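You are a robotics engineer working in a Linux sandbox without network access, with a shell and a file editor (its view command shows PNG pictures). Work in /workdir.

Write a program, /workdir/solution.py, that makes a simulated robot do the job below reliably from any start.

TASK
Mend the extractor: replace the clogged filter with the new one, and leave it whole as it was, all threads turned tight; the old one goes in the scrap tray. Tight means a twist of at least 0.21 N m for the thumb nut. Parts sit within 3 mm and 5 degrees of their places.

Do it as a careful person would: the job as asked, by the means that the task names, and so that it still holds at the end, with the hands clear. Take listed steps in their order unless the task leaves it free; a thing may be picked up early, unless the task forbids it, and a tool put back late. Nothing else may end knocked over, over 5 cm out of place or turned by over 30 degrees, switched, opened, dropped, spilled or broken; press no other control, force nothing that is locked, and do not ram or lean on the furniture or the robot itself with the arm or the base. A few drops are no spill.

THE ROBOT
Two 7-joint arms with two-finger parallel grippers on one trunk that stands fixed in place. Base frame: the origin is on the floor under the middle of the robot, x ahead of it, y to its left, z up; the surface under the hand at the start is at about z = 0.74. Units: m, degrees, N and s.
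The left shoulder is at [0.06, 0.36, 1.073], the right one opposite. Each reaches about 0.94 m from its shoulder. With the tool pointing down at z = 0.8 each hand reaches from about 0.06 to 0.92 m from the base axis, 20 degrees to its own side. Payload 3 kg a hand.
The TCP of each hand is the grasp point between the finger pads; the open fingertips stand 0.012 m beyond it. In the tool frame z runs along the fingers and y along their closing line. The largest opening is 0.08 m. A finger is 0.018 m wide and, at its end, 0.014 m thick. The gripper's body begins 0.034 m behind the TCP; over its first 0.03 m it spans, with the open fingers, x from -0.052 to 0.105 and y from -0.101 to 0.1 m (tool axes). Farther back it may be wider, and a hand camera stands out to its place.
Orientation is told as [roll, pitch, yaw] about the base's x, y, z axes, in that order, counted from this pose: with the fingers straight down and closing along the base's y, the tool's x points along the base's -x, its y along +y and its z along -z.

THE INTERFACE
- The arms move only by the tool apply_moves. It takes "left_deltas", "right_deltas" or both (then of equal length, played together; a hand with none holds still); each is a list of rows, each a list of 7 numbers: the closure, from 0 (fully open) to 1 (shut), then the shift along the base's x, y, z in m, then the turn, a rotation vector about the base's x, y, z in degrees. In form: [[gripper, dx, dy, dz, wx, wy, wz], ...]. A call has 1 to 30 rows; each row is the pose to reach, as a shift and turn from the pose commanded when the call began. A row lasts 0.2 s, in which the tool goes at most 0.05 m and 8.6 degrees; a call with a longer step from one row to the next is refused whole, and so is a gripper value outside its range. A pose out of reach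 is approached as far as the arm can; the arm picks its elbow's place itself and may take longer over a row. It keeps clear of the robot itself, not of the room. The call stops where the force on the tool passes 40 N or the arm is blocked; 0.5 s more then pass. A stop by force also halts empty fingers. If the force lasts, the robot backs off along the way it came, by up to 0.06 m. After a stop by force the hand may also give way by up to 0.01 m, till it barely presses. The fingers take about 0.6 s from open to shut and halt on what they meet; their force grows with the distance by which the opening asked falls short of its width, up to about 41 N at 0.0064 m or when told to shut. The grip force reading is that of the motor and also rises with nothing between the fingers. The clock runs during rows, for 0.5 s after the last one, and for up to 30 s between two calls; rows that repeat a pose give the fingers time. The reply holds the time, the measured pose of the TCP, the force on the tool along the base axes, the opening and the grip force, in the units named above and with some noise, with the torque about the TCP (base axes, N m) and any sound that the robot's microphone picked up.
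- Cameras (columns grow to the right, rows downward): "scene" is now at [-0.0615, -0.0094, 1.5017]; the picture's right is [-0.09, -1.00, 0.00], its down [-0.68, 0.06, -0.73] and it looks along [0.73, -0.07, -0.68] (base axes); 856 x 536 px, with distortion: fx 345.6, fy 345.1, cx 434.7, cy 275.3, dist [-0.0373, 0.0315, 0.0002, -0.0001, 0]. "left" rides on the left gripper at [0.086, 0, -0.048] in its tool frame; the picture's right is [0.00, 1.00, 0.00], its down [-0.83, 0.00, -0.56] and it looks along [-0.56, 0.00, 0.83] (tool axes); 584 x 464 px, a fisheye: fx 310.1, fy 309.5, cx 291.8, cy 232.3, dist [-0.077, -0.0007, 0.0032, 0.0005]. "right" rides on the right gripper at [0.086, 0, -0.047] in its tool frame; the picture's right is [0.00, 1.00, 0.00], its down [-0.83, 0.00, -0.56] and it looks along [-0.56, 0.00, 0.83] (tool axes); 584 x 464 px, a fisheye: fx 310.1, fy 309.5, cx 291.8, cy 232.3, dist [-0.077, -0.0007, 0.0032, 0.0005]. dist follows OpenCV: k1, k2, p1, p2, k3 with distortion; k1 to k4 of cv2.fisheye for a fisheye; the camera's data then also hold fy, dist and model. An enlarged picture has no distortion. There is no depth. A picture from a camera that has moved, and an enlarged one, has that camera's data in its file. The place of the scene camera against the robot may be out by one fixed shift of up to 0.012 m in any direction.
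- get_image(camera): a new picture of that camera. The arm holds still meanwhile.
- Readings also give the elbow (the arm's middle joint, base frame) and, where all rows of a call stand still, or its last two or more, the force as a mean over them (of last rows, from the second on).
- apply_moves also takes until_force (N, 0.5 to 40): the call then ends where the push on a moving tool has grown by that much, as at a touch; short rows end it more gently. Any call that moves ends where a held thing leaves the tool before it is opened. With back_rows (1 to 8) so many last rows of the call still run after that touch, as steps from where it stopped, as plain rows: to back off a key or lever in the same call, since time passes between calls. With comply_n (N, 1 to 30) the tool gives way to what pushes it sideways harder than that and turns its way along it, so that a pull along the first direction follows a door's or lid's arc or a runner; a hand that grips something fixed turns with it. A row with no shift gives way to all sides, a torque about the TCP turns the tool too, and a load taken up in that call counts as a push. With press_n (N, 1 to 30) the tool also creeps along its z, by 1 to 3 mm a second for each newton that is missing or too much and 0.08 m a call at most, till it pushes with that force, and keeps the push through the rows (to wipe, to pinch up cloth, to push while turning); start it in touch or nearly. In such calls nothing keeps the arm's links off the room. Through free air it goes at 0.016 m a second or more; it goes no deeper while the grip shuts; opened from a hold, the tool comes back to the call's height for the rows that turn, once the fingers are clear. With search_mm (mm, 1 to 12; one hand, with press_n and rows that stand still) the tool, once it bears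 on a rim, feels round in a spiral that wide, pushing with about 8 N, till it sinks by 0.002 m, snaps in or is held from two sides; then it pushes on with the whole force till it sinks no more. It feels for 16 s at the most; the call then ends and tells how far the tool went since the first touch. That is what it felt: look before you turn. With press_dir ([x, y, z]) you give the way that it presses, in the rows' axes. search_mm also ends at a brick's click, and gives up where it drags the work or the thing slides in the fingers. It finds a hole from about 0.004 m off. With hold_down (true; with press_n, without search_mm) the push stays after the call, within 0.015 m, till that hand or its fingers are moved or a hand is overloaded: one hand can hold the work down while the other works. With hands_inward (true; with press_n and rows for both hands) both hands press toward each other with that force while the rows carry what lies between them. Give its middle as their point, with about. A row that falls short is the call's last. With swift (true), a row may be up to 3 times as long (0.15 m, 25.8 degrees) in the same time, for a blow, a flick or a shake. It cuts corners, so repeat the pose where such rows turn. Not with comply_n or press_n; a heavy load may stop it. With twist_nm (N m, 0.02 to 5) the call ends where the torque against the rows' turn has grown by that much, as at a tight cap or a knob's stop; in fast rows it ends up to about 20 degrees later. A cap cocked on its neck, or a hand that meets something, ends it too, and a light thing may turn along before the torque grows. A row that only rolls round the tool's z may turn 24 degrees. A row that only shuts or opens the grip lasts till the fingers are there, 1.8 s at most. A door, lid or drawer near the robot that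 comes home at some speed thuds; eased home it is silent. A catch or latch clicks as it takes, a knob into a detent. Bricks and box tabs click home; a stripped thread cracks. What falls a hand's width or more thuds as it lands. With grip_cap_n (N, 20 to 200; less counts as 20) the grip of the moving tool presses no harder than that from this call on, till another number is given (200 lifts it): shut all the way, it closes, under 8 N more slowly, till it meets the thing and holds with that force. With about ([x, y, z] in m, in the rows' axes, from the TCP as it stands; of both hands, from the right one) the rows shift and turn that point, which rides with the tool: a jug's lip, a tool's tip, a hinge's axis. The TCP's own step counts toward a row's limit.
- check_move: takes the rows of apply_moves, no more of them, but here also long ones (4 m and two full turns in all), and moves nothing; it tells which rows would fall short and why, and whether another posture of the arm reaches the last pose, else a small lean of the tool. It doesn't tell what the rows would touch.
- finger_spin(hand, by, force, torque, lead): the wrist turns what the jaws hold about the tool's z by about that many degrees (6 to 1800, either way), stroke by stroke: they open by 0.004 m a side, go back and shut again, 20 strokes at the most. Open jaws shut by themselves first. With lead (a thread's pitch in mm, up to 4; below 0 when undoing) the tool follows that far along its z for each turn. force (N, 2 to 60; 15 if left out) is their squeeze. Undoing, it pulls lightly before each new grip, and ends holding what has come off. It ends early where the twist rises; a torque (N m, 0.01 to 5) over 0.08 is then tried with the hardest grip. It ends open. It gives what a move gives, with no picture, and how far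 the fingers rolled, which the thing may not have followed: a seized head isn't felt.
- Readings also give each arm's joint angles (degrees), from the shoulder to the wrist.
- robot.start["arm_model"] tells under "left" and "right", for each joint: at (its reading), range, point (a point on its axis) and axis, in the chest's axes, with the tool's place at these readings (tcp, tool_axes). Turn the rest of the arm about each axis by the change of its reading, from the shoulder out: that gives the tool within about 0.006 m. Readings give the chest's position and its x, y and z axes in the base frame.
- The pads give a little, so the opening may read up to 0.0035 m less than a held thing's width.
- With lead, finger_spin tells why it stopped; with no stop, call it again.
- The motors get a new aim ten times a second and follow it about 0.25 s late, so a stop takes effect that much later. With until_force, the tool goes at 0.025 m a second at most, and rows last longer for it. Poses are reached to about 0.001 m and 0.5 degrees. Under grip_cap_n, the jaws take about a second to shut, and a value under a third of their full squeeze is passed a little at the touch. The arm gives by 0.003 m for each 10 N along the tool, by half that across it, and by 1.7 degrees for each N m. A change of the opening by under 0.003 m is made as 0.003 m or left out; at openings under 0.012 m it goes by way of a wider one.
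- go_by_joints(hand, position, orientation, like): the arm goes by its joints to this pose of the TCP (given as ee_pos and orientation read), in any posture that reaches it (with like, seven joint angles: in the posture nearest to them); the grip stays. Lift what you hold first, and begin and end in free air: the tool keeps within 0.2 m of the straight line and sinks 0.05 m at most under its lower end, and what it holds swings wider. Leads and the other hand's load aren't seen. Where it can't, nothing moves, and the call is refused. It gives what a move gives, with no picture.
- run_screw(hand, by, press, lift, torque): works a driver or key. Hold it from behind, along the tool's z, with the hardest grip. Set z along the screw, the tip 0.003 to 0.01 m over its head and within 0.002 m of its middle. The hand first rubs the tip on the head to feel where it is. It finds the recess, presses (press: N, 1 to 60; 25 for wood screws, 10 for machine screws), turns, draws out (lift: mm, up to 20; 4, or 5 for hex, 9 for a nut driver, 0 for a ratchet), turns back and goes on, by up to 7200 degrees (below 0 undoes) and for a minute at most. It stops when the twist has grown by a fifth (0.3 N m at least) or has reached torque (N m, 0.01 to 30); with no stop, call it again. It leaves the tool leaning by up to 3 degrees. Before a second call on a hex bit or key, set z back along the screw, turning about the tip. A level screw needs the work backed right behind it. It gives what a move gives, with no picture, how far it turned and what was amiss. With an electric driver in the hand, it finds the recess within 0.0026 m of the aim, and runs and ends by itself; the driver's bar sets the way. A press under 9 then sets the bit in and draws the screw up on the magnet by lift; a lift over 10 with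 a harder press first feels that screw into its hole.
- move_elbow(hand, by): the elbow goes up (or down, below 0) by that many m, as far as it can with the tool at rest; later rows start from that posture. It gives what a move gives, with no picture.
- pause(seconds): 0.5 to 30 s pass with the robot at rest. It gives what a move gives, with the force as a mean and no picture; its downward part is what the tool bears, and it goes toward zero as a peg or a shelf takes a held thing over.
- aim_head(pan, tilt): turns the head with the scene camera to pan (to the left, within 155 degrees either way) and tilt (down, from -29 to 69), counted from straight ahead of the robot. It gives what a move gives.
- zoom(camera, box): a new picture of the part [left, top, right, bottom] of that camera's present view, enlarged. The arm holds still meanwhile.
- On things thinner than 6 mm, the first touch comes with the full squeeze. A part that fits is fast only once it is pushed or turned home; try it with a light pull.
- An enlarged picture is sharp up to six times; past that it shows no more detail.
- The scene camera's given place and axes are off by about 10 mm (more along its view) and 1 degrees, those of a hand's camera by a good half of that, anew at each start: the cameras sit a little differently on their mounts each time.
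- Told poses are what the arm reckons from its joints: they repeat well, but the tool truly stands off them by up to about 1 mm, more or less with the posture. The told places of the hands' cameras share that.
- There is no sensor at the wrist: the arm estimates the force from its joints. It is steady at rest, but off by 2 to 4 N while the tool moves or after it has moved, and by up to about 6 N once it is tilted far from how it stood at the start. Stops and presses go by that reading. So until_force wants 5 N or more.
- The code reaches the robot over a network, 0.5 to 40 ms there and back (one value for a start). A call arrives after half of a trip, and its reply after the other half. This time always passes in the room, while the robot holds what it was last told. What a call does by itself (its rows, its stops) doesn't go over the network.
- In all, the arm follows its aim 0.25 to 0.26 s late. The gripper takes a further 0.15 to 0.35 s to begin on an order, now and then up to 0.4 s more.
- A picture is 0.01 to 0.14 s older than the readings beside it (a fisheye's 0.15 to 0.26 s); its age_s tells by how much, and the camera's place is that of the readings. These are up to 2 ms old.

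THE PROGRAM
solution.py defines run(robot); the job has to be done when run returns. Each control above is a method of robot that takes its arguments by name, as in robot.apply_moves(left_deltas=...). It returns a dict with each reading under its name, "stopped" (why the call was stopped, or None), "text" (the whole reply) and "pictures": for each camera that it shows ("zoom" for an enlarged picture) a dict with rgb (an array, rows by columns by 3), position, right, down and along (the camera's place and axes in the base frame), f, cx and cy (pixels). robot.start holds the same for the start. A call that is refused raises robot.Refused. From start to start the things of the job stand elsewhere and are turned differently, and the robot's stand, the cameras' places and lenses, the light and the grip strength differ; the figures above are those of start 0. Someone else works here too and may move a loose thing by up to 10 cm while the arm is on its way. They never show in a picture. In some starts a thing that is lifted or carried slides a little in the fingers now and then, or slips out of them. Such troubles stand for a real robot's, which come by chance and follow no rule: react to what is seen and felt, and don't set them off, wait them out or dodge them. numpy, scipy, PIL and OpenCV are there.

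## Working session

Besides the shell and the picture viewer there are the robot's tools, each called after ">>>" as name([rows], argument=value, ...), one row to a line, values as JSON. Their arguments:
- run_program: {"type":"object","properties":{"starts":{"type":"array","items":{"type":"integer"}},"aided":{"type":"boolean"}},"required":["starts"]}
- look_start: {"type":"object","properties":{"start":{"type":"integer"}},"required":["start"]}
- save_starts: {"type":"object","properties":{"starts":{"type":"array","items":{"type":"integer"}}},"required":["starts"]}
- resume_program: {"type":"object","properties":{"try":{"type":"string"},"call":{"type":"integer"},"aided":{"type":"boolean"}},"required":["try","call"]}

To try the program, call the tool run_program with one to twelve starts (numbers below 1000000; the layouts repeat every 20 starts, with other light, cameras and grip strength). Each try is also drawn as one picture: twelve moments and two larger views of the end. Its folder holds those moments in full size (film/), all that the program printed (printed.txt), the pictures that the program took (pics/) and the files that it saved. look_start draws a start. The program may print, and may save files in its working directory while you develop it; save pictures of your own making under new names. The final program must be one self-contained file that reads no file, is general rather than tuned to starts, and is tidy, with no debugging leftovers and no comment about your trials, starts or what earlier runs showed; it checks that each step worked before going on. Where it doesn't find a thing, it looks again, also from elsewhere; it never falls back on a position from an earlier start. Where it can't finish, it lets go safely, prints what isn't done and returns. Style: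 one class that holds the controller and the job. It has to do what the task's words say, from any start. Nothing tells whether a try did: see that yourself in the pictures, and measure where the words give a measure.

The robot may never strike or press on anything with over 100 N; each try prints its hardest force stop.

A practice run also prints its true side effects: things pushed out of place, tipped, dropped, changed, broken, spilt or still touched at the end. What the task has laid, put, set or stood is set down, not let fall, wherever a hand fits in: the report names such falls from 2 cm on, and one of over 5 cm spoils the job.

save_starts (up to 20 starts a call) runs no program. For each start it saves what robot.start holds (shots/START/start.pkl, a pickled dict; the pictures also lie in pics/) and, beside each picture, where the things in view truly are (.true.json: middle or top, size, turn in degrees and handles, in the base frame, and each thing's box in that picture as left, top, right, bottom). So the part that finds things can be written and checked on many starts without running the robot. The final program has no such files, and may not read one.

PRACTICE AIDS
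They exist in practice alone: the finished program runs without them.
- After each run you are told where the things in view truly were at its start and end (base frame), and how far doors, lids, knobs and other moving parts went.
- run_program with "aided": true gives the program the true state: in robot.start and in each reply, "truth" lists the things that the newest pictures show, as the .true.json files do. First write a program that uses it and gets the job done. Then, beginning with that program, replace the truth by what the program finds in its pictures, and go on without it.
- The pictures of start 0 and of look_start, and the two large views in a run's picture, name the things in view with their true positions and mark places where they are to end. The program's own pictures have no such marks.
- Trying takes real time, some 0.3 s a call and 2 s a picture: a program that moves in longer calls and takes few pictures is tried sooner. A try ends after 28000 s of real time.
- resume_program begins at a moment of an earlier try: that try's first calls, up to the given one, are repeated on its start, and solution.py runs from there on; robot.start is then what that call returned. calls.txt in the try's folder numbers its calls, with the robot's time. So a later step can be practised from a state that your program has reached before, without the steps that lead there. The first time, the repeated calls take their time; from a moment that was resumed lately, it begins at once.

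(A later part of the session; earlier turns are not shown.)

```bash
cd /workdir && sed -n 305,415p src/f_job.py; cat dev/tail.py dev/mk.sh
```

```text
            middle = placed(guess, shape.middle)
            if stretch(self.hand, middle) > 0.8:
                self.use_hand_for(middle)
            pose = self.recognise(name, self.look_around(middle, 0.7 * shape.radius + 0.03, yaws), guess)
            if pose is not None:
                self.lost.discard(name)
                self.poses[name] = min((pose @ twin for twin in shape.twins), key=lambda p: norm(offset(last, p)[1]))
                for part in self.seated:
                    if SEATS[part].holder == name:
                        self.poses[part] = self.poses[name] @ inv(last) @ self.poses[part]
                return
        self.lost.add(name)
        raise RuntimeError(f"the {name} is not to be found")

    def confirm(self, name, tolerance):
        """Make sure by one more look that nobody has moved a thing since it was measured."""
        shape, pose = SHAPES[name], self.poses[name]
        self.settle()
        view = self.look(placed(pose, shape.middle), 0.7 * shape.radius + 0.03)
        if self.held:
            view.blockers += solids_at(SHAPES[self.held.name], self.tool @ self.held.pose)
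        fit = fit_edges([view], shape, pose, (0.003, 0.003, 0.0005, 0.5, 0.5, 2), self.solids(name), (0.003, 0.002, 0.001))
        if fit.edges > 20 and (fit.support < 0.3 or norm(offset(pose, fit.pose)[0]) > tolerance):
            raise RuntimeError(f"the {name} has moved")

    def survey(self):
        """Find the things of the job and the bare table, and learn how the cameras truly sit."""
        self.use("right")
        for view in self.overviews():
            self.poses = {}
            cover = self.spot("cover", view, ASSEMBLY["cover"][2, 3])
            if cover is None:
                continue
            self.assemble(cover)
            others = {name: self.spot(name, view) for name in ("scrap tray", "new filter")}
            if all(pose is not None for pose in others.values()):
                break
        else:
            raise RuntimeError("the extractor, the new filter and the scrap tray are not all in sight")
        for hand in sorted(SIDES, key=lambda hand: -stretch(hand, self.poses["first nut"][:3, 3])):
            self.use(hand)
            self.calibrate()
        eye, true = view.pose[:3, 3], self.poses["cover"][:3, 3]
        turn = np.degrees(np.cross(unit(cover[:3, 3] - eye), unit(true - eye)))
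        view.pose = moved(view.pose, turn=turn)
        self.mounts["scene"] = inv(view.told) @ view.pose
        for name, rough in others.items():
            pose = self.spot(name, view)
            self.poses[name] = rough if pose is None else pose
        self.room = bare_table(view, SPOTS, CELL)

    def assemble(self, cover):
        self.poses.update({name: cover @ inv(ASSEMBLY["cover"]) @ pose for name, pose in ASSEMBLY.items()})

    def calibrate(self):
        """Fit the mount of the hand's camera, so that the cover shows at one place from all sides."""
        height = ASSEMBLY["cover"][2, 3]
        view = self.look_from(self.poses["cover"][:3, 3], 0.11, 20, TRAVEL + 0.06)
        self.poses = {}
        cover = self.spot("cover", view, height)
        if cover is None:
            raise RuntimeError("the hand does not see the cover")
        views = []
        for yaw, lift in ((20, 0.06), (65, 0), (-5, 0), (-45, 0.06), (-85, 0)):
            views.append(self.look_from(cover[:3, 3], 0.09, yaw, TRAVEL + lift))
            for windows in (ROUGH, (0.003, 0.002, 0.0015, 0.001, 0.001)):
                self.assemble(cover)
                fit = fit_edges(views, COVER, at_height(cover, TABLE + height), (0.02, 0.02, 0.0002, 0.001, 0.001, 5),
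                                self.solids("cover"), windows, self.mounts[self.hand])
                cover, self.mounts[self.hand] = fit.pose, fit.mount
        if fit.support < 0.6:
            self.mounts[self.hand] = np.eye(4)
            raise RuntimeError("the views of the cover do not agree")
        self.assemble(cover)

    # ---- planning a grasp and where it leads

    def effort(self, name, tool):
        """How awkward a pose is for the open hand at a part; infinite where it doesn't fit or reach."""
        joint, hand = wrist(self.hand, tool), hand_model(SHAPES[name].width + 0.013)
        reach = norm(joint - SHOULDERS[self.hand])
        roll = abs(yaw_of(self.hand, tool) - easy_yaw(self.hand, joint))
        if tilt(tool @ DOWN) > 62 or reach > 0.715 or roll > 150:
            return np.inf
        obstacles, gaps = self.obstacles(name), []
        for height in (0, 0.01, 0.03, 0.06):
            gaps.append(clearance(hand, raised(tool, height), obstacles))
            if gaps[-1] < 0.001:
                return np.inf
        if distance_to(self.solids(name), joint) < 0.07:
            return np.inf
        points = placed(tool, hand.points)
        cells = np.clip((points[:, :2] - SPOTS[0, 0, :2]) // CELL, 0, np.array(self.room.shape) - 1).astype(int)
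        over_clutter = np.mean((self.room[tuple(cells.T)] == 0) & (points[:, 2] < TABLE + 0.12))
        return (tilt(tool @ DOWN) / 40 + (roll / 150) ** 2 + max(reach - 0.69, 0) / 0.03
                + max(0.01 - min(gaps[1:]), 0) / 0.005 + 2 * over_clutter)

    def grasps(self, name):
        """The ways to take a part, easiest first. quarters tells by how many quarter turns each leaves it lying."""
        shape, pose = SHAPES[name], self.poses[name]
        hand, floor = hand_model(shape.width + 0.013), placed(pose, shape.points)[:, 2].min()
        grasps = []
        for twin, pitch in product(shape.twins, range(-165, 181, 15)):
            quarters = int(np.ceil((pitch - 60) / 90) if pitch > 0 else np.floor((pitch + 30) / 90))
            tool = pose @ twin @ shape.grip @ tool_pose(pitch=pitch) @ frame((0, 0, -0.005))
            if tilt(tool @ DOWN) > 62 or (shape is COVER and quarters % 2):
                continue
            lowest = max(floor + 0.0015 - placed(tool, hand.points)[:, 2].min(), 0)
            grasps += [SimpleNamespace(name=name, tool=raised(tool, lift), twin=twin, pitch=pitch, quarters=quarters,
                                       cost=4 * abs(quarters) + abs(pitch - 90 * quarters) / 60 + 100 * lift)
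                       for lift in np.arange(lowest, 0.0105, 0.003)]


# ======================================================================= dev harness
import pickle, time, traceback, os
np.set_printoptions(precision=1, suppress=True, linewidth=220)
def _p(pose): return '[%.1f %.1f %.1f y%.1f t%.1f]' % (*(pose[:3,3]*1000), heading(pose[:3,0]), tilt(pose))
class Dev(ExtractorRepair):
    def __init__(s, robot):
        s.ncall = 0; s.nview = 0; s.out = open('trace.txt', 'w'); s.last = time.process_time()
        if RESUME:
            s.robot = robot; s.__dict__.update(pickle.load(open(RESUME, 'rb'))); s.readings.update(robot.start)
            s.log('resume off', offset(s.aim, s.tool)[0]*1000); s.aim = s.tool
        else: super().__init__(robot)
        s.faults = list(FAULTS); s.store = []
    def log(s, *a): print('%4d %6.1f %s' % (s.ncall, s.readings['t'], s.hand[0]), *a, file=s.out, flush=True)
    def call(s, control, **k):
        s.ncall += 1
        r = super().call(control, **k)
        ex = [l for l in r['text'].split('\n') if not l.startswith(('t:', 'left_', 'right_', 'left joints', 'right joints', 'chest', 'head', 'every row', 'stops so far')) and 'times' not in l and l]
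        if ex: s.log('   !', ' | '.join(ex)[:170])
        return r
    def save(s, tag):
        d = {k: v for k, v in s.__dict__.items() if k not in ('robot', 'out', 'faults', 'store')}
        d['readings'] = {k: v for k, v in s.readings.items() if k not in ('pictures', 'truth')}
        d['lenses'] = {c: {**l, 'rgb': np.zeros(l['rgb'].shape[:2] + (0,))} for c, l in s.lenses.items()}
        pickle.dump(d, open('state%d.pkl' % s.ncall, 'wb')); s.log('==', tag)
    def truth(s, name=None):
        if not AIDED: return ''
        s.ncall += 1
        T = s.robot.get_image(camera='scene').get('truth', [])
        key = {'extractor': 'fume extractor', 'cover': 'filter cover', 'old filter': 'clogged filter'}.get(name, 'thumb nut' if 'nut' in name else name)
        mid = placed(s.poses[name], SHAPES[name].middle)
        T = sorted((t for t in T if t['name'] == key and 'centre' in t), key=lambda t: norm(t['centre'] - mid))
        return 'err %s true yaw %s tilt %s' % ((mid - T[0]['centre']) * 1000, T[0]['yaw'], T[0]['tilt']) if T else 'no truth'
    def keep(s, kind, name, views, **k):
        s.nview += 1
        vs = [dict(lens={**{a: b for a, b in v.lens.items() if a != 'rgb'}, 'jpg': cv2.imencode('.jpg', np.asarray(v.lens['rgb']), [1, 96])[1]}, pose=v.pose, blockers=v.blockers) for v in views]
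        s.store.append(dict(n=s.nview, kind=kind, name=name, views=vs, poses=dict(s.poses), lost=set(s.lost), held=s.held and s.held.name, **k))
        return '#%d' % s.nview
    def zoom(s, *a, **k):
        s.view = v = super().zoom(*a, **k); return v
    def fits(s, *a, **k):
        f = super().fits(*a, **k); s.sup = getattr(s, 'sup', []) + [['%.2f/%d' % (x.support, x.edges) for x in f[:3]]]; return f
    def spot(s, name, view, height=0.):
        s.sup = []; p = super().spot(name, view, height)
        s.log('  spot', name, s.keep('spot', name, [view], pose=p), None if p is None else _p(p), s.sup); return p
    def recognise(s, name, views, guess=None):
        s.sup = []; t = time.process_time(); p = super().recognise(name, views, guess)
        s.log('  recog', name, s.keep('recog', name, views, pose=p, guess=guess), None if p is None else _p(p), '' if p is None or guess is None else 'd%s' % (offset(guess, p)[0] * 1000), s.sup, '%.1fs' % (time.process_time() - t)); return p
    def locate(s, name):
        try: super().locate(name)
        finally:
            if AIDED: s.log('  located', name, s.truth(name))
    def confirm(s, name, tol):
        try: super().confirm(name, tol)
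        finally:
            f = LAST[0]; s.log('  confirm', name, s.keep('confirm', name, [s.view], pose=f.pose), '%.2f/%d' % (f.support, f.edges), offset(s.poses[name], f.pose)[0] * 1000)
    def calibrate(s):
        try: super().calibrate()
        finally: m = offset(np.eye(4), s.mounts[s.hand]); s.log('calib %.2f' % LAST[0].support, m[0] * 1000, m[1], _p(s.poses['cover']), s.truth('cover'))
    def look_at_held(s, start):
        f = super().look_at_held(start); d = offset(start, f.pose)
        s.log('  inhand', s.keep('held', s.held.name, [s.view], pose=f.pose), '%.2f/%d' % (f.support, f.edges), d[0] * 1000, d[1], 'w', s.reading('gripper_width')); return f
    def grasps(s, name):
        t = time.process_time(); g = super().grasps(name); s.log('  grasps', [(x.pitch, round(float(x.cost), 1)) for x in g], '%.1fs' % (time.process_time() - t)); return g
    def choose(s, grasps, to_seat):
        t = time.process_time(); g, goal, direct = super().choose(grasps, to_seat)
        s.log('  plan pitch', g.pitch, 'q', g.quarters, 'from', _p(g.tool @ DOWN), 'to', _p(goal @ inv(g.pose) @ DOWN), 'direct' if direct else 'table', '%.1fs' % (time.process_time() - t)); return g, goal, direct
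    def lower(s, tool):
        h = super().lower(tool); s.log('  lower %.1f' % (h * 1000), 'xy', offset(tool, s.tool)[0][:2] * 1000, 'F', s.reading('wrist_force')); return h
    def bring(s, name, to_seat=False):
        s.view = None
        if name not in (s.seated if to_seat else s.parked): s.save('bring %s %s' % (name, to_seat))
        super().bring(name, to_seat)
    def unscrew(s, nut): s.view = None; s.save('unscrew ' + nut); super().unscrew(nut)
    def screw_on(s, nut): s.view = None; s.save('screw ' + nut); super().screw_on(nut)
    def comes_off(s):
        r = super().comes_off(); s.log('  pull', r); return r
    def twist(s):
        m = [s.call(s.robot.pause, seconds=0.5)[f"{s.hand}_moment"][2] for _ in range(8)]
        s.log('  twist', {k: v and round(float(v) - THREAD) for k, v in s.threaded.items()}, m, '%.2f' % np.mean(m)); return np.mean(m)
    def let_go(s):
        s.log('SETBACK', traceback.format_exc().strip().split('\n')[-1][:150]); super().let_go()
    def carry(s, goal):
        if s.faults and s.faults[0][0] == s.held.name:
            name, share, extra = s.faults.pop(0)
            if share is not None:
                moves = []; s.move = lambda *g, **k: moves.append(g)
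                super().carry(goal); del s.move
                path = [raised(p, extra) for p in [*moves[0], *moves[1]]]
                s.move(path[0], step=0.008); n = max(1, int(share * len(path)))
                poses = [p for leg in zip(path[:n], path[1:n + 1]) for p in glide(s.hand, *leg, 0.025, 8)] if share else [path[0]]
                held, s.held = s.held, None
                s.play(poses, ([0] * len(poses) + [SHAPES[name].width + 0.012] * 2)[-len(poses):]); s.held = held
                s.log('FAULT drop', name, _p(s.tool @ held.pose)); s.check_grip('left the tool')
        super().carry(goal)
LAST = [None]; _fit = fit_edges
def fit_edges(*a, **k):
    LAST[0] = _fit(*a, **k); return LAST[0]
def run(robot):
    global AIDED
    AIDED = 'truth' in robot.start
    d = Dev(robot)
    try: MAIN(d)
    finally:
        d.log('end cpu %.0f' % time.process_time(), {k: _p(v) for k, v in d.poses.items()}); pickle.dump(d.store, open('views.pkl', 'wb'))
RESUME = None; FAULTS = []
def MAIN(d): d.run()
#!/bin/bash
# usage: dev/mk.sh [python lines]   -> dev solution.py ;  dev/mk.sh final -> clean one
cd /workdir
if [ "$1" = final ]; then cat src/*.py > solution.py; else { cat src/*.py dev/tail.py; printf '%s\n' "$@"; } > solution.py; fi
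python3 -c "exec(open('solution.py').read())" && wc -l solution.py
```

```bash
cd /workdir && cat src/c_vision.py src/d_search.py; ls runs | tail; ls runs/016_start0 | head -30
```

```text
# ------------------------------------------------------------------------------------------ vision

def told_pose(picture):
    pose = np.eye(4)
    pose[:3] = np.column_stack([picture[key] for key in ("right", "down", "along", "position")])
    return pose


def make_view(picture, mount, blockers=()):
    """A picture made ready for fitting; mount is the camera's true pose in its told frame."""
    told = told_pose(picture)
    rgb = cv2.GaussianBlur(np.asarray(picture["rgb"], np.float32), (0, 0), 1.1)
    level = cv2.GaussianBlur(rgb.mean(axis=2), (0, 0), 6)[..., None] + 25
    slopes = [cv2.Sobel(rgb, -1, dx, 1 - dx, scale=1 / 8) / level for dx in (1, 0)]
    grain = np.median(norm(slopes[0][::4, ::4], axis=2))
    return SimpleNamespace(lens=picture, rgb=rgb, slopes=slopes, faint=max(0.010, 2.8 * grain),
                           told=told, pose=told @ mount, blockers=list(blockers))


def project(lens, camera, points):
    local = (np.asarray(points) - camera[:3, 3]) @ camera[:3, :3]
    flat = local[..., :2] / np.maximum(local[..., 2:], 1e-3)
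    if "dist" in lens:
        k, radius = lens["dist"], np.maximum(norm(flat, axis=-1, keepdims=True), 1e-9)
        if lens["model"] == "fisheye":
            angle = np.arctan(radius)
            flat = flat * angle / radius * np.polyval([k[3], k[2], k[1], k[0], 1], angle ** 2)
        else:
            flat = flat * np.polyval([k[4], k[1], k[0], 1], np.minimum(radius, 1.7) ** 2)
    return flat * [lens["f"], lens.get("fy", lens["f"])] + [lens["cx"], lens["cy"]]


def in_picture(view, pixels):
    rows, columns = view.rgb.shape[:2]
    return np.all((pixels > 4) & (pixels < [columns - 5, rows - 5]), axis=-1)


def sample(image, pixels):
    return cv2.remap(image, pixels.astype(np.float32), None, cv2.INTER_LINEAR, borderMode=cv2.BORDER_REPLICATE)


def match_edges(view, shape, pose, window, solids):
    """For each edge sample that should show, the edge of the picture within a window across it."""
    eye = view.pose[:3, 3]
    to_eye = placed(inv(pose), eye) - shape.points
    front_a, front_b = (np.sum(side * to_eye, axis=1) > 0 for side in (shape.side_a, shape.side_b))
    index = np.flatnonzero((front_a ^ front_b) | (shape.sharp & front_a))
    points = placed(pose, shape.points[index])
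    pixels = project(view.lens, view.pose, points)
    shown = in_picture(view, pixels) & ~hidden(points, eye, solids_at(shape, pose) + solids + view.blockers)
    if not shown.any():
        return None
    index, points, pixels = index[shown], points[shown], pixels[shown]
    ahead = placed(pose, shape.points[index] + 1e-4 * shape.directions[index])
    along = unit(project(view.lens, view.pose, ahead) - pixels)
    across = along[:, ::-1] * [1, -1]
    scale = view.lens["f"] / norm(points - eye, axis=1)
    span = np.maximum(window * scale, 2.0)
    steps = np.linspace(-1, 1, 21)
    probes = pixels[:, None] + (span[:, None] * steps)[..., None] * across[:, None]
    slope_x, slope_y = (sample(slope, probes) for slope in view.slopes)
    strength, askew = (norm(slope_x * way[:, None, :1] + slope_y * way[:, None, 1:], axis=2)
                       for way in (across, along))
    before, here, after = strength[:, :-2], strength[:, 1:-1], strength[:, 2:]
    peaks = (here > before) & (here >= after) & (here > view.faint) & (here > 2 * askew[:, 1:-1])
    best = np.arange(len(index)), np.argmax(peaks * np.sqrt(here) * (1 - 0.7 * steps[1:-1] ** 2), axis=1)
    between = 0.5 * (before[best] - after[best]) / np.minimum(before[best] + after[best] - 2 * here[best], -1e-9)
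    shift = (steps[1:-1][best[1]] + 0.1 * np.clip(between, -0.5, 0.5)) * span
    return SimpleNamespace(view=view, points=shape.points[index], across=across, scale=scale,
                           targets=pixels + shift[:, None] * across, found=peaks[best],
                           weights=peaks[best] * np.minimum(here[best] / (4 * view.faint), 1.0))


def fit_edges(views, shape, start, freedom, solids=(), windows=(0.004, 0.0025, 0.0015, 0.001), mount=None):
    """Draw a model onto the edges of the views.

    freedom tells how far each shift and turn may stray from the start. If the camera's mount is
    given, it is fitted too. Of the edges that should show, support is the share that does, and evidence
    weighs those that do against those that don't.
    """
    spread = np.r_[freedom, MOUNT_PLAY if mount is not None else []]
    change = np.zeros(len(spread))

    def apply(values):
        values = values * spread
        fitted = None if mount is None else moved(mount, values[6:9], values[9:])
        if fitted is not None:
            for view in views:
                view.pose = view.told @ fitted
        return moved(start, values[:3], values[3:6]), fitted

    def match(window):
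        pose = apply(change)[0]
        return [m for m in (match_edges(view, shape, pose, window, list(solids)) for view in views) if m]

    def misses(values):
        pose = apply(values)[0]
        return np.concatenate([np.sum((project(m.view.lens, m.view.pose, placed(pose, m.points)) - m.targets)
                                      * m.across, axis=1) / m.scale for m in matches])

    for window in windows:
        matches = match(window)
        if not matches:
            break
        miss = misses(change)
        slopes = np.column_stack([(misses(change + 1e-3 * axis) - miss) / 1e-3 for axis in np.eye(len(change))])
        weights, step = np.concatenate([m.weights for m in matches]), np.zeros(len(change))
        for tolerance in window * np.array([1.0, 0.5, 0.3, 0.2, 0.2]):
            weighted = slopes.T * weights / (1 + ((miss + slopes @ step) / tolerance) ** 2) / window ** 2
            step = np.linalg.solve(weighted @ slopes + np.eye(len(change)), -weighted @ miss - change)
        change += step
    found = np.concatenate([np.zeros(0)] + [m.found for m in match(0.0007)])
    pose, mount = apply(change)
    return SimpleNamespace(pose=pose, mount=mount, edges=len(found), support=found.sum() / (len(found) + 4),
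                           evidence=np.sum(found - 0.4))


def outline_contrast(view, colours, hull, poses, margin):
    """For each pose, how much more of the colour lies just inside the hull's outline than outside."""
    to_eye = np.einsum("nji,nj->ni", poses[:, :3, :3], view.pose[:3, 3] - poses[:, :3, 3])
    front_a, front_b = (to_eye @ side.T > np.sum(side * hull.points, axis=1) for side in (hull.side_a, hull.side_b))
    which, index = np.nonzero(front_a ^ front_b)
    outward = unit(np.cross(hull.directions[index], to_eye[which] - hull.points[index]))
    outward *= margin * np.sign(np.sum(outward * (hull.side_a + hull.side_b)[index], axis=1, keepdims=True))
    probes = hull.points[index] + np.array([-outward, outward])
    pixels = project(view.lens, view.pose, np.einsum("nij,knj->kni", poses[which, :3, :3], probes) + poses[which, :3, 3])
    shown = in_picture(view, pixels).all(axis=0)
    columns, rows = np.moveaxis(np.rint(pixels * shown[:, None]).astype(int), -1, 0)
    blur = 2 * round(0.8 * margin * view.lens["f"] / np.median(norm(to_eye, axis=1))) + 1
    inside, outside = cv2.blur(colours, (blur, blur))[rows, columns]
    return np.bincount(which, shown * (np.tanh(2.5 * (inside - outside)) + 0.3 * inside)) / np.bincount(which)


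def seed_poses(view, colours, shape, rests, heights, rng, count=3000):
    """Random poses that put the shape where the view has its colour."""
    lens, chances = view.lens, colours.ravel().astype(float) ** 2 + 1e-9
    rows, columns = np.unravel_index(rng.choice(len(chances), count, p=chances / chances.sum()), colours.shape)
    rays = np.c_[columns - lens["cx"], rows - lens["cy"], np.full(count, lens["f"])] @ view.pose[:3, :3].T
    angles = np.c_[rng.uniform(0, 360, count), rng.choice(rests, count), rng.uniform(0, 360, count)]
    poses = np.tile(np.eye(4), (count, 1, 1))
    poses[:, :3, :3] = Rotation.from_euler("zyz", angles, degrees=True).as_matrix()
    depth = (poses[:, 2, :3] @ (shape.hull.middle - shape.points[::5]).T).max(axis=1)
    rise = TABLE + depth + rng.choice(heights, count) - view.pose[2, 3]
    middles = view.pose[:3, 3] + rays * (rise / np.minimum(rays[:, 2], -1e-6))[:, None]
    poses[:, :3, 3] = middles - poses[:, :3, :3] @ shape.hull.middle
    return poses


def search(views, shape, allowed, rng, rests=(0,), heights=(0,), count=6):
    """The poses at which the shape's outline stands out most, best first.

    allowed tells where the shape's middle may be; rests are the tilts and heights the heights above the
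    table to start from. With a choice of these, the climb changes them too.
    """
    hull, maps = shape.hull, [shape.colour(view.rgb) for view in views]

    def middles(poses):
        return poses[:, :3, :3] @ hull.middle + poses[:, :3, 3]

    def scored(poses, margin):
        return sum(outline_contrast(view, colours, hull, poses, margin) for view, colours in zip(views, maps))

    def best(poses, scores, keep, alike):
        chosen, places = [], middles(poses)
        for i in np.argsort(-scores):
            if len(chosen) < keep and np.sum(norm(places[chosen] - places[i], axis=1) < 0.6 * hull.radius) < alike:
                chosen.append(i)
        return poses[chosen]

    poses = np.concatenate([seed_poses(view, colours, shape, rests, heights, rng) for view, colours in zip(views, maps)])
    poses = poses[allowed(middles(poses))]
    if not len(poses):
        return []
    poses = best(poses, scored(poses, 0.25 * hull.radius), 40, 8)
    loose = np.array([1, 1, len(heights) > 1, len(rests) > 1, len(rests) > 1, 1])
    for size in (0.25, 0.2, 0.15, 0.15, 0.1, 0.1, 0.07, 0.07, 0.05, 0.05):
        trials = np.repeat(poses, 24, axis=0)
        steps = size * loose * rng.normal(size=(len(trials), 6)) * rng.uniform(0.1, 1, (len(trials), 1))
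        steps[::24] = 0
        places = middles(trials) + steps[:, :3] * hull.radius
        trials[:, :3, :3] = Rotation.from_rotvec(1.5 * steps[:, 3:]).as_matrix() @ trials[:, :3, :3]
        trials[:, :3, 3] = places - trials[:, :3, :3] @ hull.middle
        scores = scored(trials, max(size * hull.radius, 0.0015)).reshape(-1, 24)
        poses, scores = trials[24 * np.arange(len(poses)) + scores.argmax(axis=1)], scores.max(axis=1)
    kept = allowed(middles(poses))
    return list(best(poses[kept], scores[kept], count, 2))


def colour_share(views, shape, pose, solids):
    """How much of the shape's colour shows where it should."""
    points = placed(pose, shape.hull.middle + 0.7 * (shape.hull.points - shape.hull.middle))
    shares = [0.0]
    for view in views:
        pixels = project(view.lens, view.pose, points)
        shown = in_picture(view, pixels) & ~hidden(points, view.pose[:3, 3], solids + view.blockers)
        shares += list(sample(shape.colour(view.rgb), pixels[None])[0, shown])
    return np.mean(shares)


def bare_table(view, spots, cell):
    """For a grid of spots on the table, how far the bare table top reaches all around each."""
    pixels = project(view.lens, view.pose, spots)
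    shown = in_picture(view, pixels)
    shade = np.log(cv2.medianBlur(sample(view.rgb, pixels), 3) + 10)
    plain = shown & (cv2.morphologyEx(shade, cv2.MORPH_GRADIENT, np.ones((3, 3))).max(axis=2) < 0.12)
    patches = ndimage.label(plain)[0]
    largest = patches == np.argmax(np.bincount(patches.ravel(), plain.ravel()))
    change = shade - np.median(shade[largest], axis=0)
    bare = largest & (np.ptp(change, axis=2) < 0.2) & (abs(change.mean(axis=2)) < 0.5)
    specks = ndimage.label(~bare)[0]
    bare |= np.bincount(specks.ravel())[specks] * cell ** 2 < 0.02 ** 2
    return ndimage.distance_transform_edt(np.pad(bare, 1))[1:-1, 1:-1] * cell


013_start3
014_start0
015_start0
015_start11
015_start13
015_start4
016_start0
016_start11
016_start13
016_start4
calls.txt
film
film.png
pics
printed.txt
solution.py
state118.pkl
state1198.pkl
state1223.pkl
state1233.pkl
state1249.pkl
state1262.pkl
state1275.pkl
state169.pkl
state239.pkl
state289.pkl
state341.pkl
state402.pkl
state46.pkl
state466.pkl
state565.pkl
state627.pkl
state695.pkl
state760.pkl
trace.txt
views.pkl
```

```bash
cd /workdir && grep -v "recog\|inhand\|confirm" runs/016_start4/trace.txt | cut -c1-190 | head -120
```

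```text
   5    7.7 r   spot cover #1 [619.7 -21.3 848.0 y-39.3 t0.0] [['0.83/171', '0.83/171']]
   5    7.7 r   spot scrap tray #2 [746.1 -236.4 738.7 y87.2 t0.0] [['0.67/223', '0.67/223']]
   5    7.7 r   spot new filter #3 [687.0 188.7 746.2 y-104.6 t0.0] [['0.89/227', '0.89/226']]
   8   13.0 r   spot cover #4 [613.5 -8.0 845.4 y-38.7 t0.0] [['0.82/159', '0.82/159']]
  24   29.1 r calib 0.85 [ 2.1 -5.  -6.2] [-0.4 -0.2 -0.1] [607.8 -7.5 848.0 y-38.3 t0.0] err [ 0.8 -0.5 -0.5] true yaw -39.0 tilt 0
  29   38.8 l   spot cover #5 [616.5 -5.0 840.2 y141.6 t0.0] [['0.91/171', '0.91/171']]
  46   55.9 l calib 0.90 [ -5.1  -4.6 -11.7] [-0.5  0.1  0.4] [607.0 -7.2 848.0 y141.4 t0.0] err [ 0.  -0.2 -0.5] true yaw -39.0 tilt 0
  46   55.9 l   spot scrap tray #6 [732.9 -217.2 738.2 y-93.1 t0.0] [['0.74/223', '0.74/223']]
  46   55.9 l   spot new filter #7 [674.3 202.9 745.4 y141.2 t0.0] [['0.90/226', '0.90/226']]
  46   55.9 l == unscrew first nut
  53   64.0 l   located first nut err [ 0.   0.1 -0.1] true yaw -39.0 tilt 0
 118  189.3 l   pull True
 120  191.3 l == bring first nut False
 128  198.7 l   located first nut err [ 0.4  0.  -0.2] true yaw 52.0 tilt 0
 128  198.7 l   grasps [(0, 0.0), (0, 0.1), (0, 0.3), (0, 0.4), (0, 0.7)] 0.0s
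 129  198.7 l   plan pitch 0 q 0 from [653.4 -41.0 874.3 y-52.3 t0.0] to [645.0 400.0 755.0 y-60.0 t0.0] table 0.2s
 156  229.4 l   lower -0.3 xy [-0.3  0.1] F [-0.2, -0.5, 6.0]
 167  240.8 l   located first nut err [0.5 0.2 0.5] true yaw 45.0 tilt 0
 167  240.8 l == unscrew second nut
 174  249.4 l   located second nut err [ 0.  -0.5 -0. ] true yaw -37.0 tilt 0
 238  370.5 l   pull True
 240  372.6 l == bring second nut False
 248  379.9 l   located second nut err [-0.2  0.4 -0.3] true yaw 52.0 tilt 0
 248  379.9 l   grasps [(0, 0.0), (0, 0.1), (0, 0.6), (0, 0.7), (0, 0.8)] 0.1s
 249  379.9 l   plan pitch 0 q 0 from [563.8 25.4 874.2 y-53.1 t0.0] to [530.0 150.0 755.0 y-60.0 t0.0] table 0.4s
 277  408.2 l   lower -0.5 xy [0.2 1. ] F [-0.1, 0.3, 6.3]
 288  419.4 l   located second nut err [-0.2 -0.5  0.4] true yaw 45.0 tilt 0
 288  419.4 l == bring cover False
 295  427.0 l   located cover err [ 0.4  0.1 -0.7] true yaw -36.0 tilt 0
 295  427.0 l   grasps [(0, 0.2), (0, 1.0)] 0.0s
 296  427.0 l   plan pitch 0 q 0 from [607.4 -6.9 867.3 y-35.9 t0.0] to [620.0 530.0 759.5 y-30.0 t0.0] table 0.2s
 323  459.6 l   lower -0.6 xy [0.5 0.1] F [-0.1, -2.1, 7.1]
 334  470.9 l   located cover err [ 0.3 -0.1  0.4] true yaw -30.0 tilt 0
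 334  470.9 l == bring old filter True
 342  483.0 r   located old filter err [ 0.3 -0.1 -0.9] true yaw -35.0 tilt 0
 349  490.9 r   located scrap tray err [0.2 0.  0.9] true yaw -91.0 tilt 0
 349  490.9 r   grasps [(0, 0.8), (0, 0.8), (0, 0.8), (0, 0.9), (0, 1.0)] 0.5s
 350  490.9 r   plan pitch 0 q 0 from [608.3 -7.1 835.1 y84.0 t0.0] to [738.2 -221.0 792.7 y89.4 t0.0] direct 0.1s
 386  532.7 r   lower -2.2 xy [ 0.2 -0.1] F [-1.7, -0.2, 6.3]
 397  544.2 r   located old filter err [ 0.3 -0.1 -0.6] true yaw -30.0 tilt 0
 397  544.2 r == bring new filter True
 406  557.7 l   located new filter err [-0.4 -0.3 -0.6] true yaw 41.0 tilt 0
 413  565.5 l   located extractor err [0.1 0.2 0.1] true yaw -36.0 tilt 0
 413  565.5 l   grasps [(0, 1.3), (0, 1.3), (0, 1.3), (0, 1.3), (0, 1.3)] 0.4s
 414  565.5 l   plan pitch 0 q 0 from [673.6 199.7 792.4 y-72.4 t0.0] to [608.1 -6.8 836.3 y-65.6 t0.0] direct 0.1s
 446  598.9 l   lower -0.8 xy [-0.1 -0.4] F [0.2, -0.6, 4.4]
 457  609.6 l   located new filter err [-0.3 -0.1 -0.8] true yaw 48.0 tilt 0
 457  609.6 l == bring cover True
 464  619.0 l   located cover err [ 0.4 -0.1  0.2] true yaw -30.0 tilt 0
 471  628.3 l   located extractor err [ 0.   0.3 -0.1] true yaw -36.0 tilt 0
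 471  628.3 l   grasps [(0, 0.0)] 0.0s
 472  628.3 l   plan pitch 0 q 0 from [620.4 529.9 759.2 y-29.8 t0.0] to [608.0 -6.7 867.6 y-35.8 t0.0] direct 0.0s
 522  680.7 l   lower 0.2 xy [ 0.4 -0.5] F [0.7, 0.0, 10.7]
 533  691.8 l   located cover err [-0.5  0.  -0.4] true yaw -36.0 tilt 0
 533  691.8 l == bring first nut True
 540  700.6 l   located first nut err [0.5 0.2 0.9] true yaw 45.0 tilt 0
 547  709.4 l   located extractor err [ 0.1  0.1 -1.4] true yaw -36.0 tilt 0
 547  709.4 l   grasps [(0, 0.0), (0, 0.0), (0, 0.1), (0, 0.1), (0, 0.3)] 0.0s
 548  709.4 l   plan pitch 0 q 0 from [644.5 400.2 755.4 y-60.6 t0.0] to [652.7 -39.0 872.9 y-50.7 t0.0] direct 0.1s
 586  751.1 l   lower 1.9 xy [0.4 0.3] F [1.5, 0.2, 5.2]
 597  762.0 l   located first nut err [ 0.   0.1 -0. ] true yaw 54.0 tilt 0
 597  762.0 l == bring second nut True
 604  769.8 l   located second nut err [-0.1 -0.4  0.5] true yaw 45.0 tilt 0
 612  778.4 l   located extractor err [-0.6  0.  -0.8] true yaw -36.0 tilt 0
 612  778.4 l   grasps [(0, 0.2), (0, 0.2), (0, 0.4), (0, 0.4), (15, 0.9)] 0.1s
 613  778.4 l   plan pitch 0 q 0 from [529.9 150.6 755.0 y-60.3 t0.0] to [563.7 25.1 873.4 y-50.7 t0.0] direct 0.1s
 643  808.6 l   lower 1.2 xy [0.1 0.1] F [0.2, -0.2, 6.6]
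 654  819.3 l   located second nut err [ 0.1 -0.1 -0. ] true yaw 54.0 tilt 0
 654  819.3 l == screw second nut
 661  826.1 l   located second nut err [ 0.1 -0.4 -0.2] true yaw 54.0 tilt 0
 720  947.4 l    ! stopped in row 12 (left hand): the torque grew by the amount asked; the commanded pose is now the measured one
 729  956.4 l   twist {'first nut': None, 'second nut': 4} [0.16, 0.14, 0.18, 0.12, 0.14, 0.11, 0.1, 0.12] 0.13
 731  960.9 l    ! stopped in row 4 (left hand): the torque grew by the amount asked; the commanded pose is now the measured one
 740  969.9 l   twist {'first nut': None, 'second nut': 29} [0.1, 0.09, 0.02, 0.0, 0.14, 0.1, 0.07, -0.07] 0.06
 741  970.7 l    ! stopped in row 2 (left hand): the torque grew by the amount asked; the commanded pose is now the measured one
 750  979.7 l   twist {'first nut': None, 'second nut': 35} [0.2, 0.18, 0.19, 0.12, 0.03, 0.23, 0.23, 0.21] 0.17
 759  988.6 l   twist {'first nut': None, 'second nut': 39} [0.24, 0.11, 0.26, 0.15, 0.16, 0.38, 0.17, 0.33] 0.23
 768  997.6 l   twist {'first nut': None, 'second nut': 43} [0.27, 0.29, 0.22, 0.23, 0.19, 0.15, 0.24, 0.26] 0.23
 777 1006.6 l   twist {'first nut': None, 'second nut': 47} [0.16, 0.3, 0.1, 0.15, 0.06, 0.18, 0.11, 0.14] 0.15
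 778 1007.4 l    ! stopped in row 2 (left hand): the torque grew by the amount asked; the commanded pose is now the measured one
 787 1016.4 l   twist {'first nut': None, 'second nut': 52} [0.27, 0.22, 0.17, 0.24, 0.28, 0.38, 0.34, 0.28] 0.27
 796 1025.4 l   twist {'first nut': None, 'second nut': 56} [0.24, 0.2, 0.37, 0.31, 0.26, 0.1, 0.37, 0.37] 0.28
 805 1034.4 l   twist {'first nut': None, 'second nut': 60} [0.26, 0.25, 0.17, 0.23, 0.26, 0.24, 0.35, 0.19] 0.24
 814 1043.3 l   twist {'first nut': None, 'second nut': 64} [0.23, 0.37, 0.32, 0.28, 0.22, 0.19, 0.27, 0.19] 0.26
 823 1052.3 l   twist {'first nut': None, 'second nut': 68} [0.21, 0.12, 0.25, 0.19, 0.27, 0.22, 0.2, 0.16] 0.20
 832 1061.3 l   twist {'first nut': None, 'second nut': 72} [0.17, 0.17, 0.21, 0.23, 0.12, 0.23, 0.29, 0.2] 0.20
 841 1070.2 l   twist {'first nut': None, 'second nut': 76} [0.36, 0.3, 0.37, 0.29, 0.21, 0.2, 0.17, 0.2] 0.26
 850 1079.2 l   twist {'first nut': None, 'second nut': 80} [0.35, 0.3, 0.29, 0.21, 0.27, 0.32, 0.17, 0.16] 0.26
 859 1088.2 l   twist {'first nut': None, 'second nut': 84} [0.38, 0.24, 0.2, 0.4, 0.27, 0.27, 0.17, 0.28] 0.28
 868 1097.1 l   twist {'first nut': None, 'second nut': 88} [0.28, 0.3, 0.21, 0.09, 0.13, 0.15, 0.16, 0.04] 0.17
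 870 1101.1 l    ! stopped in row 2 (left hand): the torque grew by the amount asked; the commanded pose is now the measured one
 879 1110.1 l   twist {'first nut': None, 'second nut': 93} [0.24, 0.28, 0.25, 0.26, 0.16, 0.23, 0.18, 0.03] 0.20
 888 1119.0 l   twist {'first nut': None, 'second nut': 97} [0.2, 0.13, -0.07, 0.01, 0.08, 0.05, -0.11, -0.11] 0.02
 889 1119.8 l    ! stopped in row 2 (left hand): the torque grew by the amount asked; the commanded pose is now the measured one
 898 1128.8 l   twist {'first nut': None, 'second nut': 103} [0.2, 0.24, 0.32, 0.22, 0.07, 0.04, 0.19, 0.32] 0.20
 907 1137.8 l   twist {'first nut': None, 'second nut': 107} [0.45, 0.43, 0.26, 0.45, 0.46, 0.52, 0.38, 0.39] 0.42
 917 1147.6 l   located second nut err [ 0.2 -0.3  0.1] true yaw -19.0 tilt 0
 917 1147.6 l == screw first nut
 924 1154.8 l   located first nut err [ 4.2 -0.5 -1.9] true yaw 31.0 tilt 0
 929 1161.3 l    ! stopped in row 5 (left hand): the force on the tool changed by as much as was asked; the commanded pose now lies on the row's line, as far along as the tool got
 929 1161.3 l SETBACK RuntimeError: stopped in row 5 (left hand): the force on the tool changed by as much as was asked; the commanded pose now lies on the row's line, as f
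 931 1163.4 l == screw first nut
 938 1170.0 l   located first nut err [ 0.1 -0.5 -0. ] true yaw 31.0 tilt 0
 943 1178.7 l    ! stopped in row 5 (left hand): the force on the tool changed by as much as was asked; the commanded pose now lies on the row's line, as far along as the tool got
 943 1178.7 l SETBACK RuntimeError: stopped in row 5 (left hand): the force on the tool changed by as much as was asked; the commanded pose now lies on the row's line, as f
 945 1180.8 l == screw first nut
 952 1187.4 l   located first nut err [ 0.2 -0.4 -0.2] true yaw 31.0 tilt 0
 956 1194.5 l    ! stopped in row 5 (left hand): the force on the tool changed by as much as was asked; the commanded pose now lies on the row's line, as far along as the tool got
 956 1194.5 l SETBACK RuntimeError: stopped in row 5 (left hand): the force on the tool changed by as much as was asked; the commanded pose now lies on the row's line, as f
 958 1196.6 l SETBACK RuntimeError: stopped in row 5 (left hand): the force on the tool changed by as much as was asked; the commanded pose now lies on the row's line, as f
 960 1198.5 l == screw first nut
 967 1205.1 l   located first nut err [ 0.3 -0.6 -0.1] true yaw 31.0 tilt 0
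 971 1212.2 l    ! stopped in row 5 (left hand): the force on the tool changed by as much as was asked; the commanded pose now lies on the row's line, as far along as the tool got
 971 1212.2 l SETBACK RuntimeError: stopped in row 5 (left hand): the force on the tool changed by as much as was asked; the commanded pose now lies on the row's line, as f
 973 1214.5 l == screw first nut
 980 1221.0 l   located first nut err [ 0.1 -0.6 -0.1] true yaw 31.0 tilt 0
 984 1228.2 l    ! stopped in row 5 (left hand): the force on the tool changed by as much as was asked; the commanded pose now lies on the row's line, as far along as the tool got
 984 1228.2 l SETBACK RuntimeError: stopped in row 5 (left hand): the force on the tool changed by as much as was asked; the commanded pose now lies on the row's line, as f
 986 1230.3 l == screw first nut
 993 1236.9 l   located first nut err [ 0.  -0.3 -0. ] true yaw 31.0 tilt 0
```

```bash
cd /workdir && grep -v "recog\|inhand\|confirm\|twist\|torque" runs/016_start0/trace.txt | cut -c1-170 | sed -n 8,110p
```

```text
  46   55.3 r   spot scrap tray #6 [673.5 -212.4 735.5 y102.6 t0.0] [['0.71/222', '0.71/222']]
  46   55.3 r   spot new filter #7 [690.6 221.8 743.3 y-95.2 t0.0] [['0.90/227', '0.90/228']]
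  46   55.3 r == unscrew first nut
  53   63.4 r   located first nut err [-0.   0.2 -0.2] true yaw -118.0 tilt 0
 116  183.3 r   pull True
 118  185.6 r == bring first nut False
 126  193.5 r   located first nut err [-0.  -0.3  0.1] true yaw -27.0 tilt 0
 126  193.5 r   grasps [(0, 0.0), (0, 0.0), (0, 0.4), (0, 0.5), (0, 1.0)] 0.0s
 127  193.5 r   plan pitch 0 q 0 from [741.0 -26.3 874.6 y48.2 t0.0] to [645.0 -70.0 755.0 y60.0 t0.0] table 0.3s
 158  224.4 r   lower 0.8 xy [0.6 0.3] F [-0.3, -1.0, 5.2]
 169  235.3 r   located first nut err [-0.7  0.1  0.5] true yaw -15.0 tilt 0
 169  235.3 r == unscrew second nut
 178  249.2 l   located second nut err [0.5 0.1 0.2] true yaw -117.0 tilt 0
 237  368.8 l   pull True
 239  371.0 l == bring second nut False
 248  379.4 l   located second nut err [ 0.5 -0.3 -0.1] true yaw -27.0 tilt 0
 248  379.4 l   grasps [(0, 0.4), (0, 0.5), (0, 0.8), (15, 0.9), (-15, 0.9)] 0.1s
 249  379.4 l   plan pitch 0 q 0 from [793.5 72.7 874.4 y-102.3 t0.0] to [580.0 30.0 755.0 y-90.0 t0.0] table 0.3s
 278  411.7 l   lower 0.3 xy [-0.6  0.3] F [-1.3, -1.1, 5.6]
 289  422.6 l   located second nut err [0.7 0.4 0.7] true yaw -15.0 tilt 0
 289  422.6 l == bring cover False
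 296  430.0 l   located cover err [ 0.3 -0.2 -0.7] true yaw -117.0 tilt 0
 296  430.0 l   grasps [(0, 0.4), (0, 1.1), (15, 1.3), (-15, 1.5), (-15, 2.0)] 0.1s
 297  430.0 l   plan pitch 0 q 0 from [768.3 23.8 867.3 y-117.7 t0.0] to [635.0 415.0 759.5 y-120.0 t0.0] table 0.3s
 330  465.6 l   lower -0.5 xy [0.  0.1] F [0.0, -0.4, 6.7]
 341  478.3 l   located cover err [ 0.1 -0.2 -0.2] true yaw -120.0 tilt 0
 341  478.3 l == bring old filter True
 349  487.7 l   located old filter err [ 0.3 -0.3 -1. ] true yaw -117.0 tilt 0
 349  487.7 l   grasps [(0, 1.0), (0, 1.0), (0, 1.0), (0, 1.1), (0, 1.1)] 0.4s
 350  487.7 l   plan pitch 0 q 0 from [768.3 23.7 835.0 y-86.9 t0.0] to [580.0 -40.0 788.0 y-90.0 t0.0] table 0.3s
 378  517.7 l   lower -1.0 xy [0.2 0. ] F [-1.7, 0.6, 7.8]
 383  524.6 l    ! the left forearm leant on something, up to 43 N | stopped in row 12 (left hand): the arm was blocked; the commanded pose is now the measured one
 383  524.6 l SETBACK RuntimeError: stopped in row 12 (left hand): the arm was blocked; the commanded pose is now the measured one
 384  525.4 l    ! the left forearm leant on something, up to 14 N
 385  526.1 l    ! the left forearm leant on something, up to 14 N
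 386  527.9 l    ! the left forearm leant on something, up to 65 N | hardest press of base, trunk or arm so far: 64 N | stopped in row 2 (left hand): the arm was blocked;
 386  527.9 l SETBACK RuntimeError: stopped in row 2 (left hand): the arm was blocked; the commanded pose is now the measured one
 387  528.6 l    ! hardest press of base, trunk or arm so far: 64 N
 388  529.3 l    ! hardest press of base, trunk or arm so far: 64 N
 389  531.1 l    ! the left forearm leant on something, up to 122 N | hardest press of base, trunk or arm so far: 121 N | stopped in row 3 (left hand): the arm was blocke
 389  531.1 l SETBACK RuntimeError: stopped in row 3 (left hand): the arm was blocked (forearm on something outside); the commanded pose is now the measured one
 390  531.8 l    ! the left forearm leant on something, up to 76 N | hardest press of base, trunk or arm so far: 121 N
 391  532.5 l    ! the left forearm leant on something, up to 75 N | hardest press of base, trunk or arm so far: 121 N
 392  534.0 l    ! the left forearm leant on something, up to 80 N | hardest press of base, trunk or arm so far: 121 N | stopped in row 2 (left hand): the arm was blocked
 392  534.0 l SETBACK RuntimeError: stopped in row 2 (left hand): the arm was blocked (forearm on something outside); the commanded pose is now the measured one
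 393  534.8 l    ! hardest press of base, trunk or arm so far: 121 N
 394  535.5 l    ! hardest press of base, trunk or arm so far: 121 N
 395  537.3 l    ! the left forearm leant on something, up to 91 N | hardest press of base, trunk or arm so far: 121 N | stopped in row 3 (left hand): the arm was blocked
 395  537.3 l SETBACK RuntimeError: stopped in row 3 (left hand): the arm was blocked; the commanded pose is now the measured one
 396  538.0 l    ! the left forearm leant on something, up to 6 N | hardest press of base, trunk or arm so far: 121 N
 397  538.7 l    ! the left forearm leant on something, up to 5 N | hardest press of base, trunk or arm so far: 121 N
 398  540.9 l    ! the left forearm leant on something, up to 101 N | hardest press of base, trunk or arm so far: 121 N | stopped in row 2 (left hand): the arm was blocke
 398  540.9 l SETBACK RuntimeError: stopped in row 2 (left hand): the arm was blocked; the commanded pose is now the measured one
 399  541.6 l    ! hardest press of base, trunk or arm so far: 121 N
 400  542.3 l    ! hardest press of base, trunk or arm so far: 121 N
 400  542.3 l SETBACK RuntimeError: stopped in row 2 (left hand): the arm was blocked; the commanded pose is now the measured one
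 401  543.0 l    ! hardest press of base, trunk or arm so far: 121 N
 402  543.8 l    ! hardest press of base, trunk or arm so far: 121 N
 402  543.8 l == bring old filter True
 403  547.0 l    ! the left forearm leant on something, up to 79 N | hardest press of base, trunk or arm so far: 121 N | stopped in row 2 (left hand): the arm was blocked
 403  547.0 l SETBACK RuntimeError: stopped in row 2 (left hand): the arm was blocked (forearm on something outside); the commanded pose is now the measured one
 404  547.7 l    ! hardest press of base, trunk or arm so far: 121 N
 405  548.4 l    ! hardest press of base, trunk or arm so far: 121 N
 406  550.4 l    ! the left forearm leant on something, up to 61 N | hardest press of base, trunk or arm so far: 121 N | stopped in row 3 (left hand): the arm was blocked
 406  550.4 l SETBACK RuntimeError: stopped in row 3 (left hand): the arm was blocked (forearm on something outside); the commanded pose is now the measured one
 407  551.1 l    ! hardest press of base, trunk or arm so far: 121 N
 408  551.8 l    ! hardest press of base, trunk or arm so far: 121 N
 409  552.8 l    ! the left forearm leant on something, up to 34 N | hardest press of base, trunk or arm so far: 121 N | stopped in row 3 (left hand): the arm was blocked
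 409  552.8 l SETBACK RuntimeError: stopped in row 3 (left hand): the arm was blocked; the commanded pose is now the measured one
 410  553.5 l    ! the left forearm leant on something, up to 10 N | hardest press of base, trunk or arm so far: 121 N
 411  554.2 l    ! hardest press of base, trunk or arm so far: 121 N
 412  555.8 l    ! the left forearm leant on something, up to 33 N | hardest press of base, trunk or arm so far: 121 N | stopped in row 2 (left hand): the arm was blocked
 412  555.8 l SETBACK RuntimeError: stopped in row 2 (left hand): the arm was blocked; the commanded pose is now the measured one
 413  556.5 l    ! hardest press of base, trunk or arm so far: 121 N
 414  557.2 l    ! hardest press of base, trunk or arm so far: 121 N
 415  558.3 l    ! hardest press of base, trunk or arm so far: 121 N
 416  561.6 r    ! hardest press of base, trunk or arm so far: 121 N
 417  562.6 r    ! hardest press of base, trunk or arm so far: 121 N
 418  563.6 r    ! hardest press of base, trunk or arm so far: 121 N
 420  566.9 r    ! hardest press of base, trunk or arm so far: 121 N
 421  567.9 r    ! hardest press of base, trunk or arm so far: 121 N
 423  567.9 r   located old filter err [-0.4 -0.3 -0.9] true yaw -120.0 tilt 0
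 424  570.0 r    ! hardest press of base, trunk or arm so far: 121 N
 425  571.0 r    ! hardest press of base, trunk or arm so far: 121 N
 427  574.3 r    ! hardest press of base, trunk or arm so far: 121 N
 428  575.3 r    ! hardest press of base, trunk or arm so far: 121 N
 430  575.3 r   located scrap tray err [-1.   0.5  0.3] true yaw -77.0 tilt 0
 430  575.3 r   grasps [(0, 0.0), (0, 0.0), (0, 0.0), (0, 0.1), (0, 0.1)] 0.1s
 431  575.3 r   plan pitch 0 q 0 from [579.6 -40.3 787.1 y73.6 t0.0] to [671.0 -215.5 792.0 y73.3 t0.0] direct 0.1s
 432  580.4 r    ! hardest press of base, trunk or arm so far: 121 N
 433  581.4 r    ! hardest press of base, trunk or arm so far: 121 N
 434  582.4 r    ! hardest press of base, trunk or arm so far: 121 N
 436  584.7 r    ! hardest press of base, trunk or arm so far: 121 N
 437  585.4 r    ! hardest press of base, trunk or arm so far: 121 N
 438  586.4 r    ! hardest press of base, trunk or arm so far: 121 N
 439  588.0 r    ! hardest press of base, trunk or arm so far: 121 N
 441  589.3 r    ! hardest press of base, trunk or arm so far: 121 N
 442  592.8 r    ! hardest press of base, trunk or arm so far: 121 N
 443  593.8 r    ! hardest press of base, trunk or arm so far: 121 N
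 444  594.8 r    ! hardest press of base, trunk or arm so far: 121 N
 447  595.6 r    ! hardest press of base, trunk or arm so far: 121 N
 448  596.6 r    ! hardest press of base, trunk or arm so far: 121 N
 449  597.3 r    ! hardest press of base, trunk or arm so far: 121 N
```

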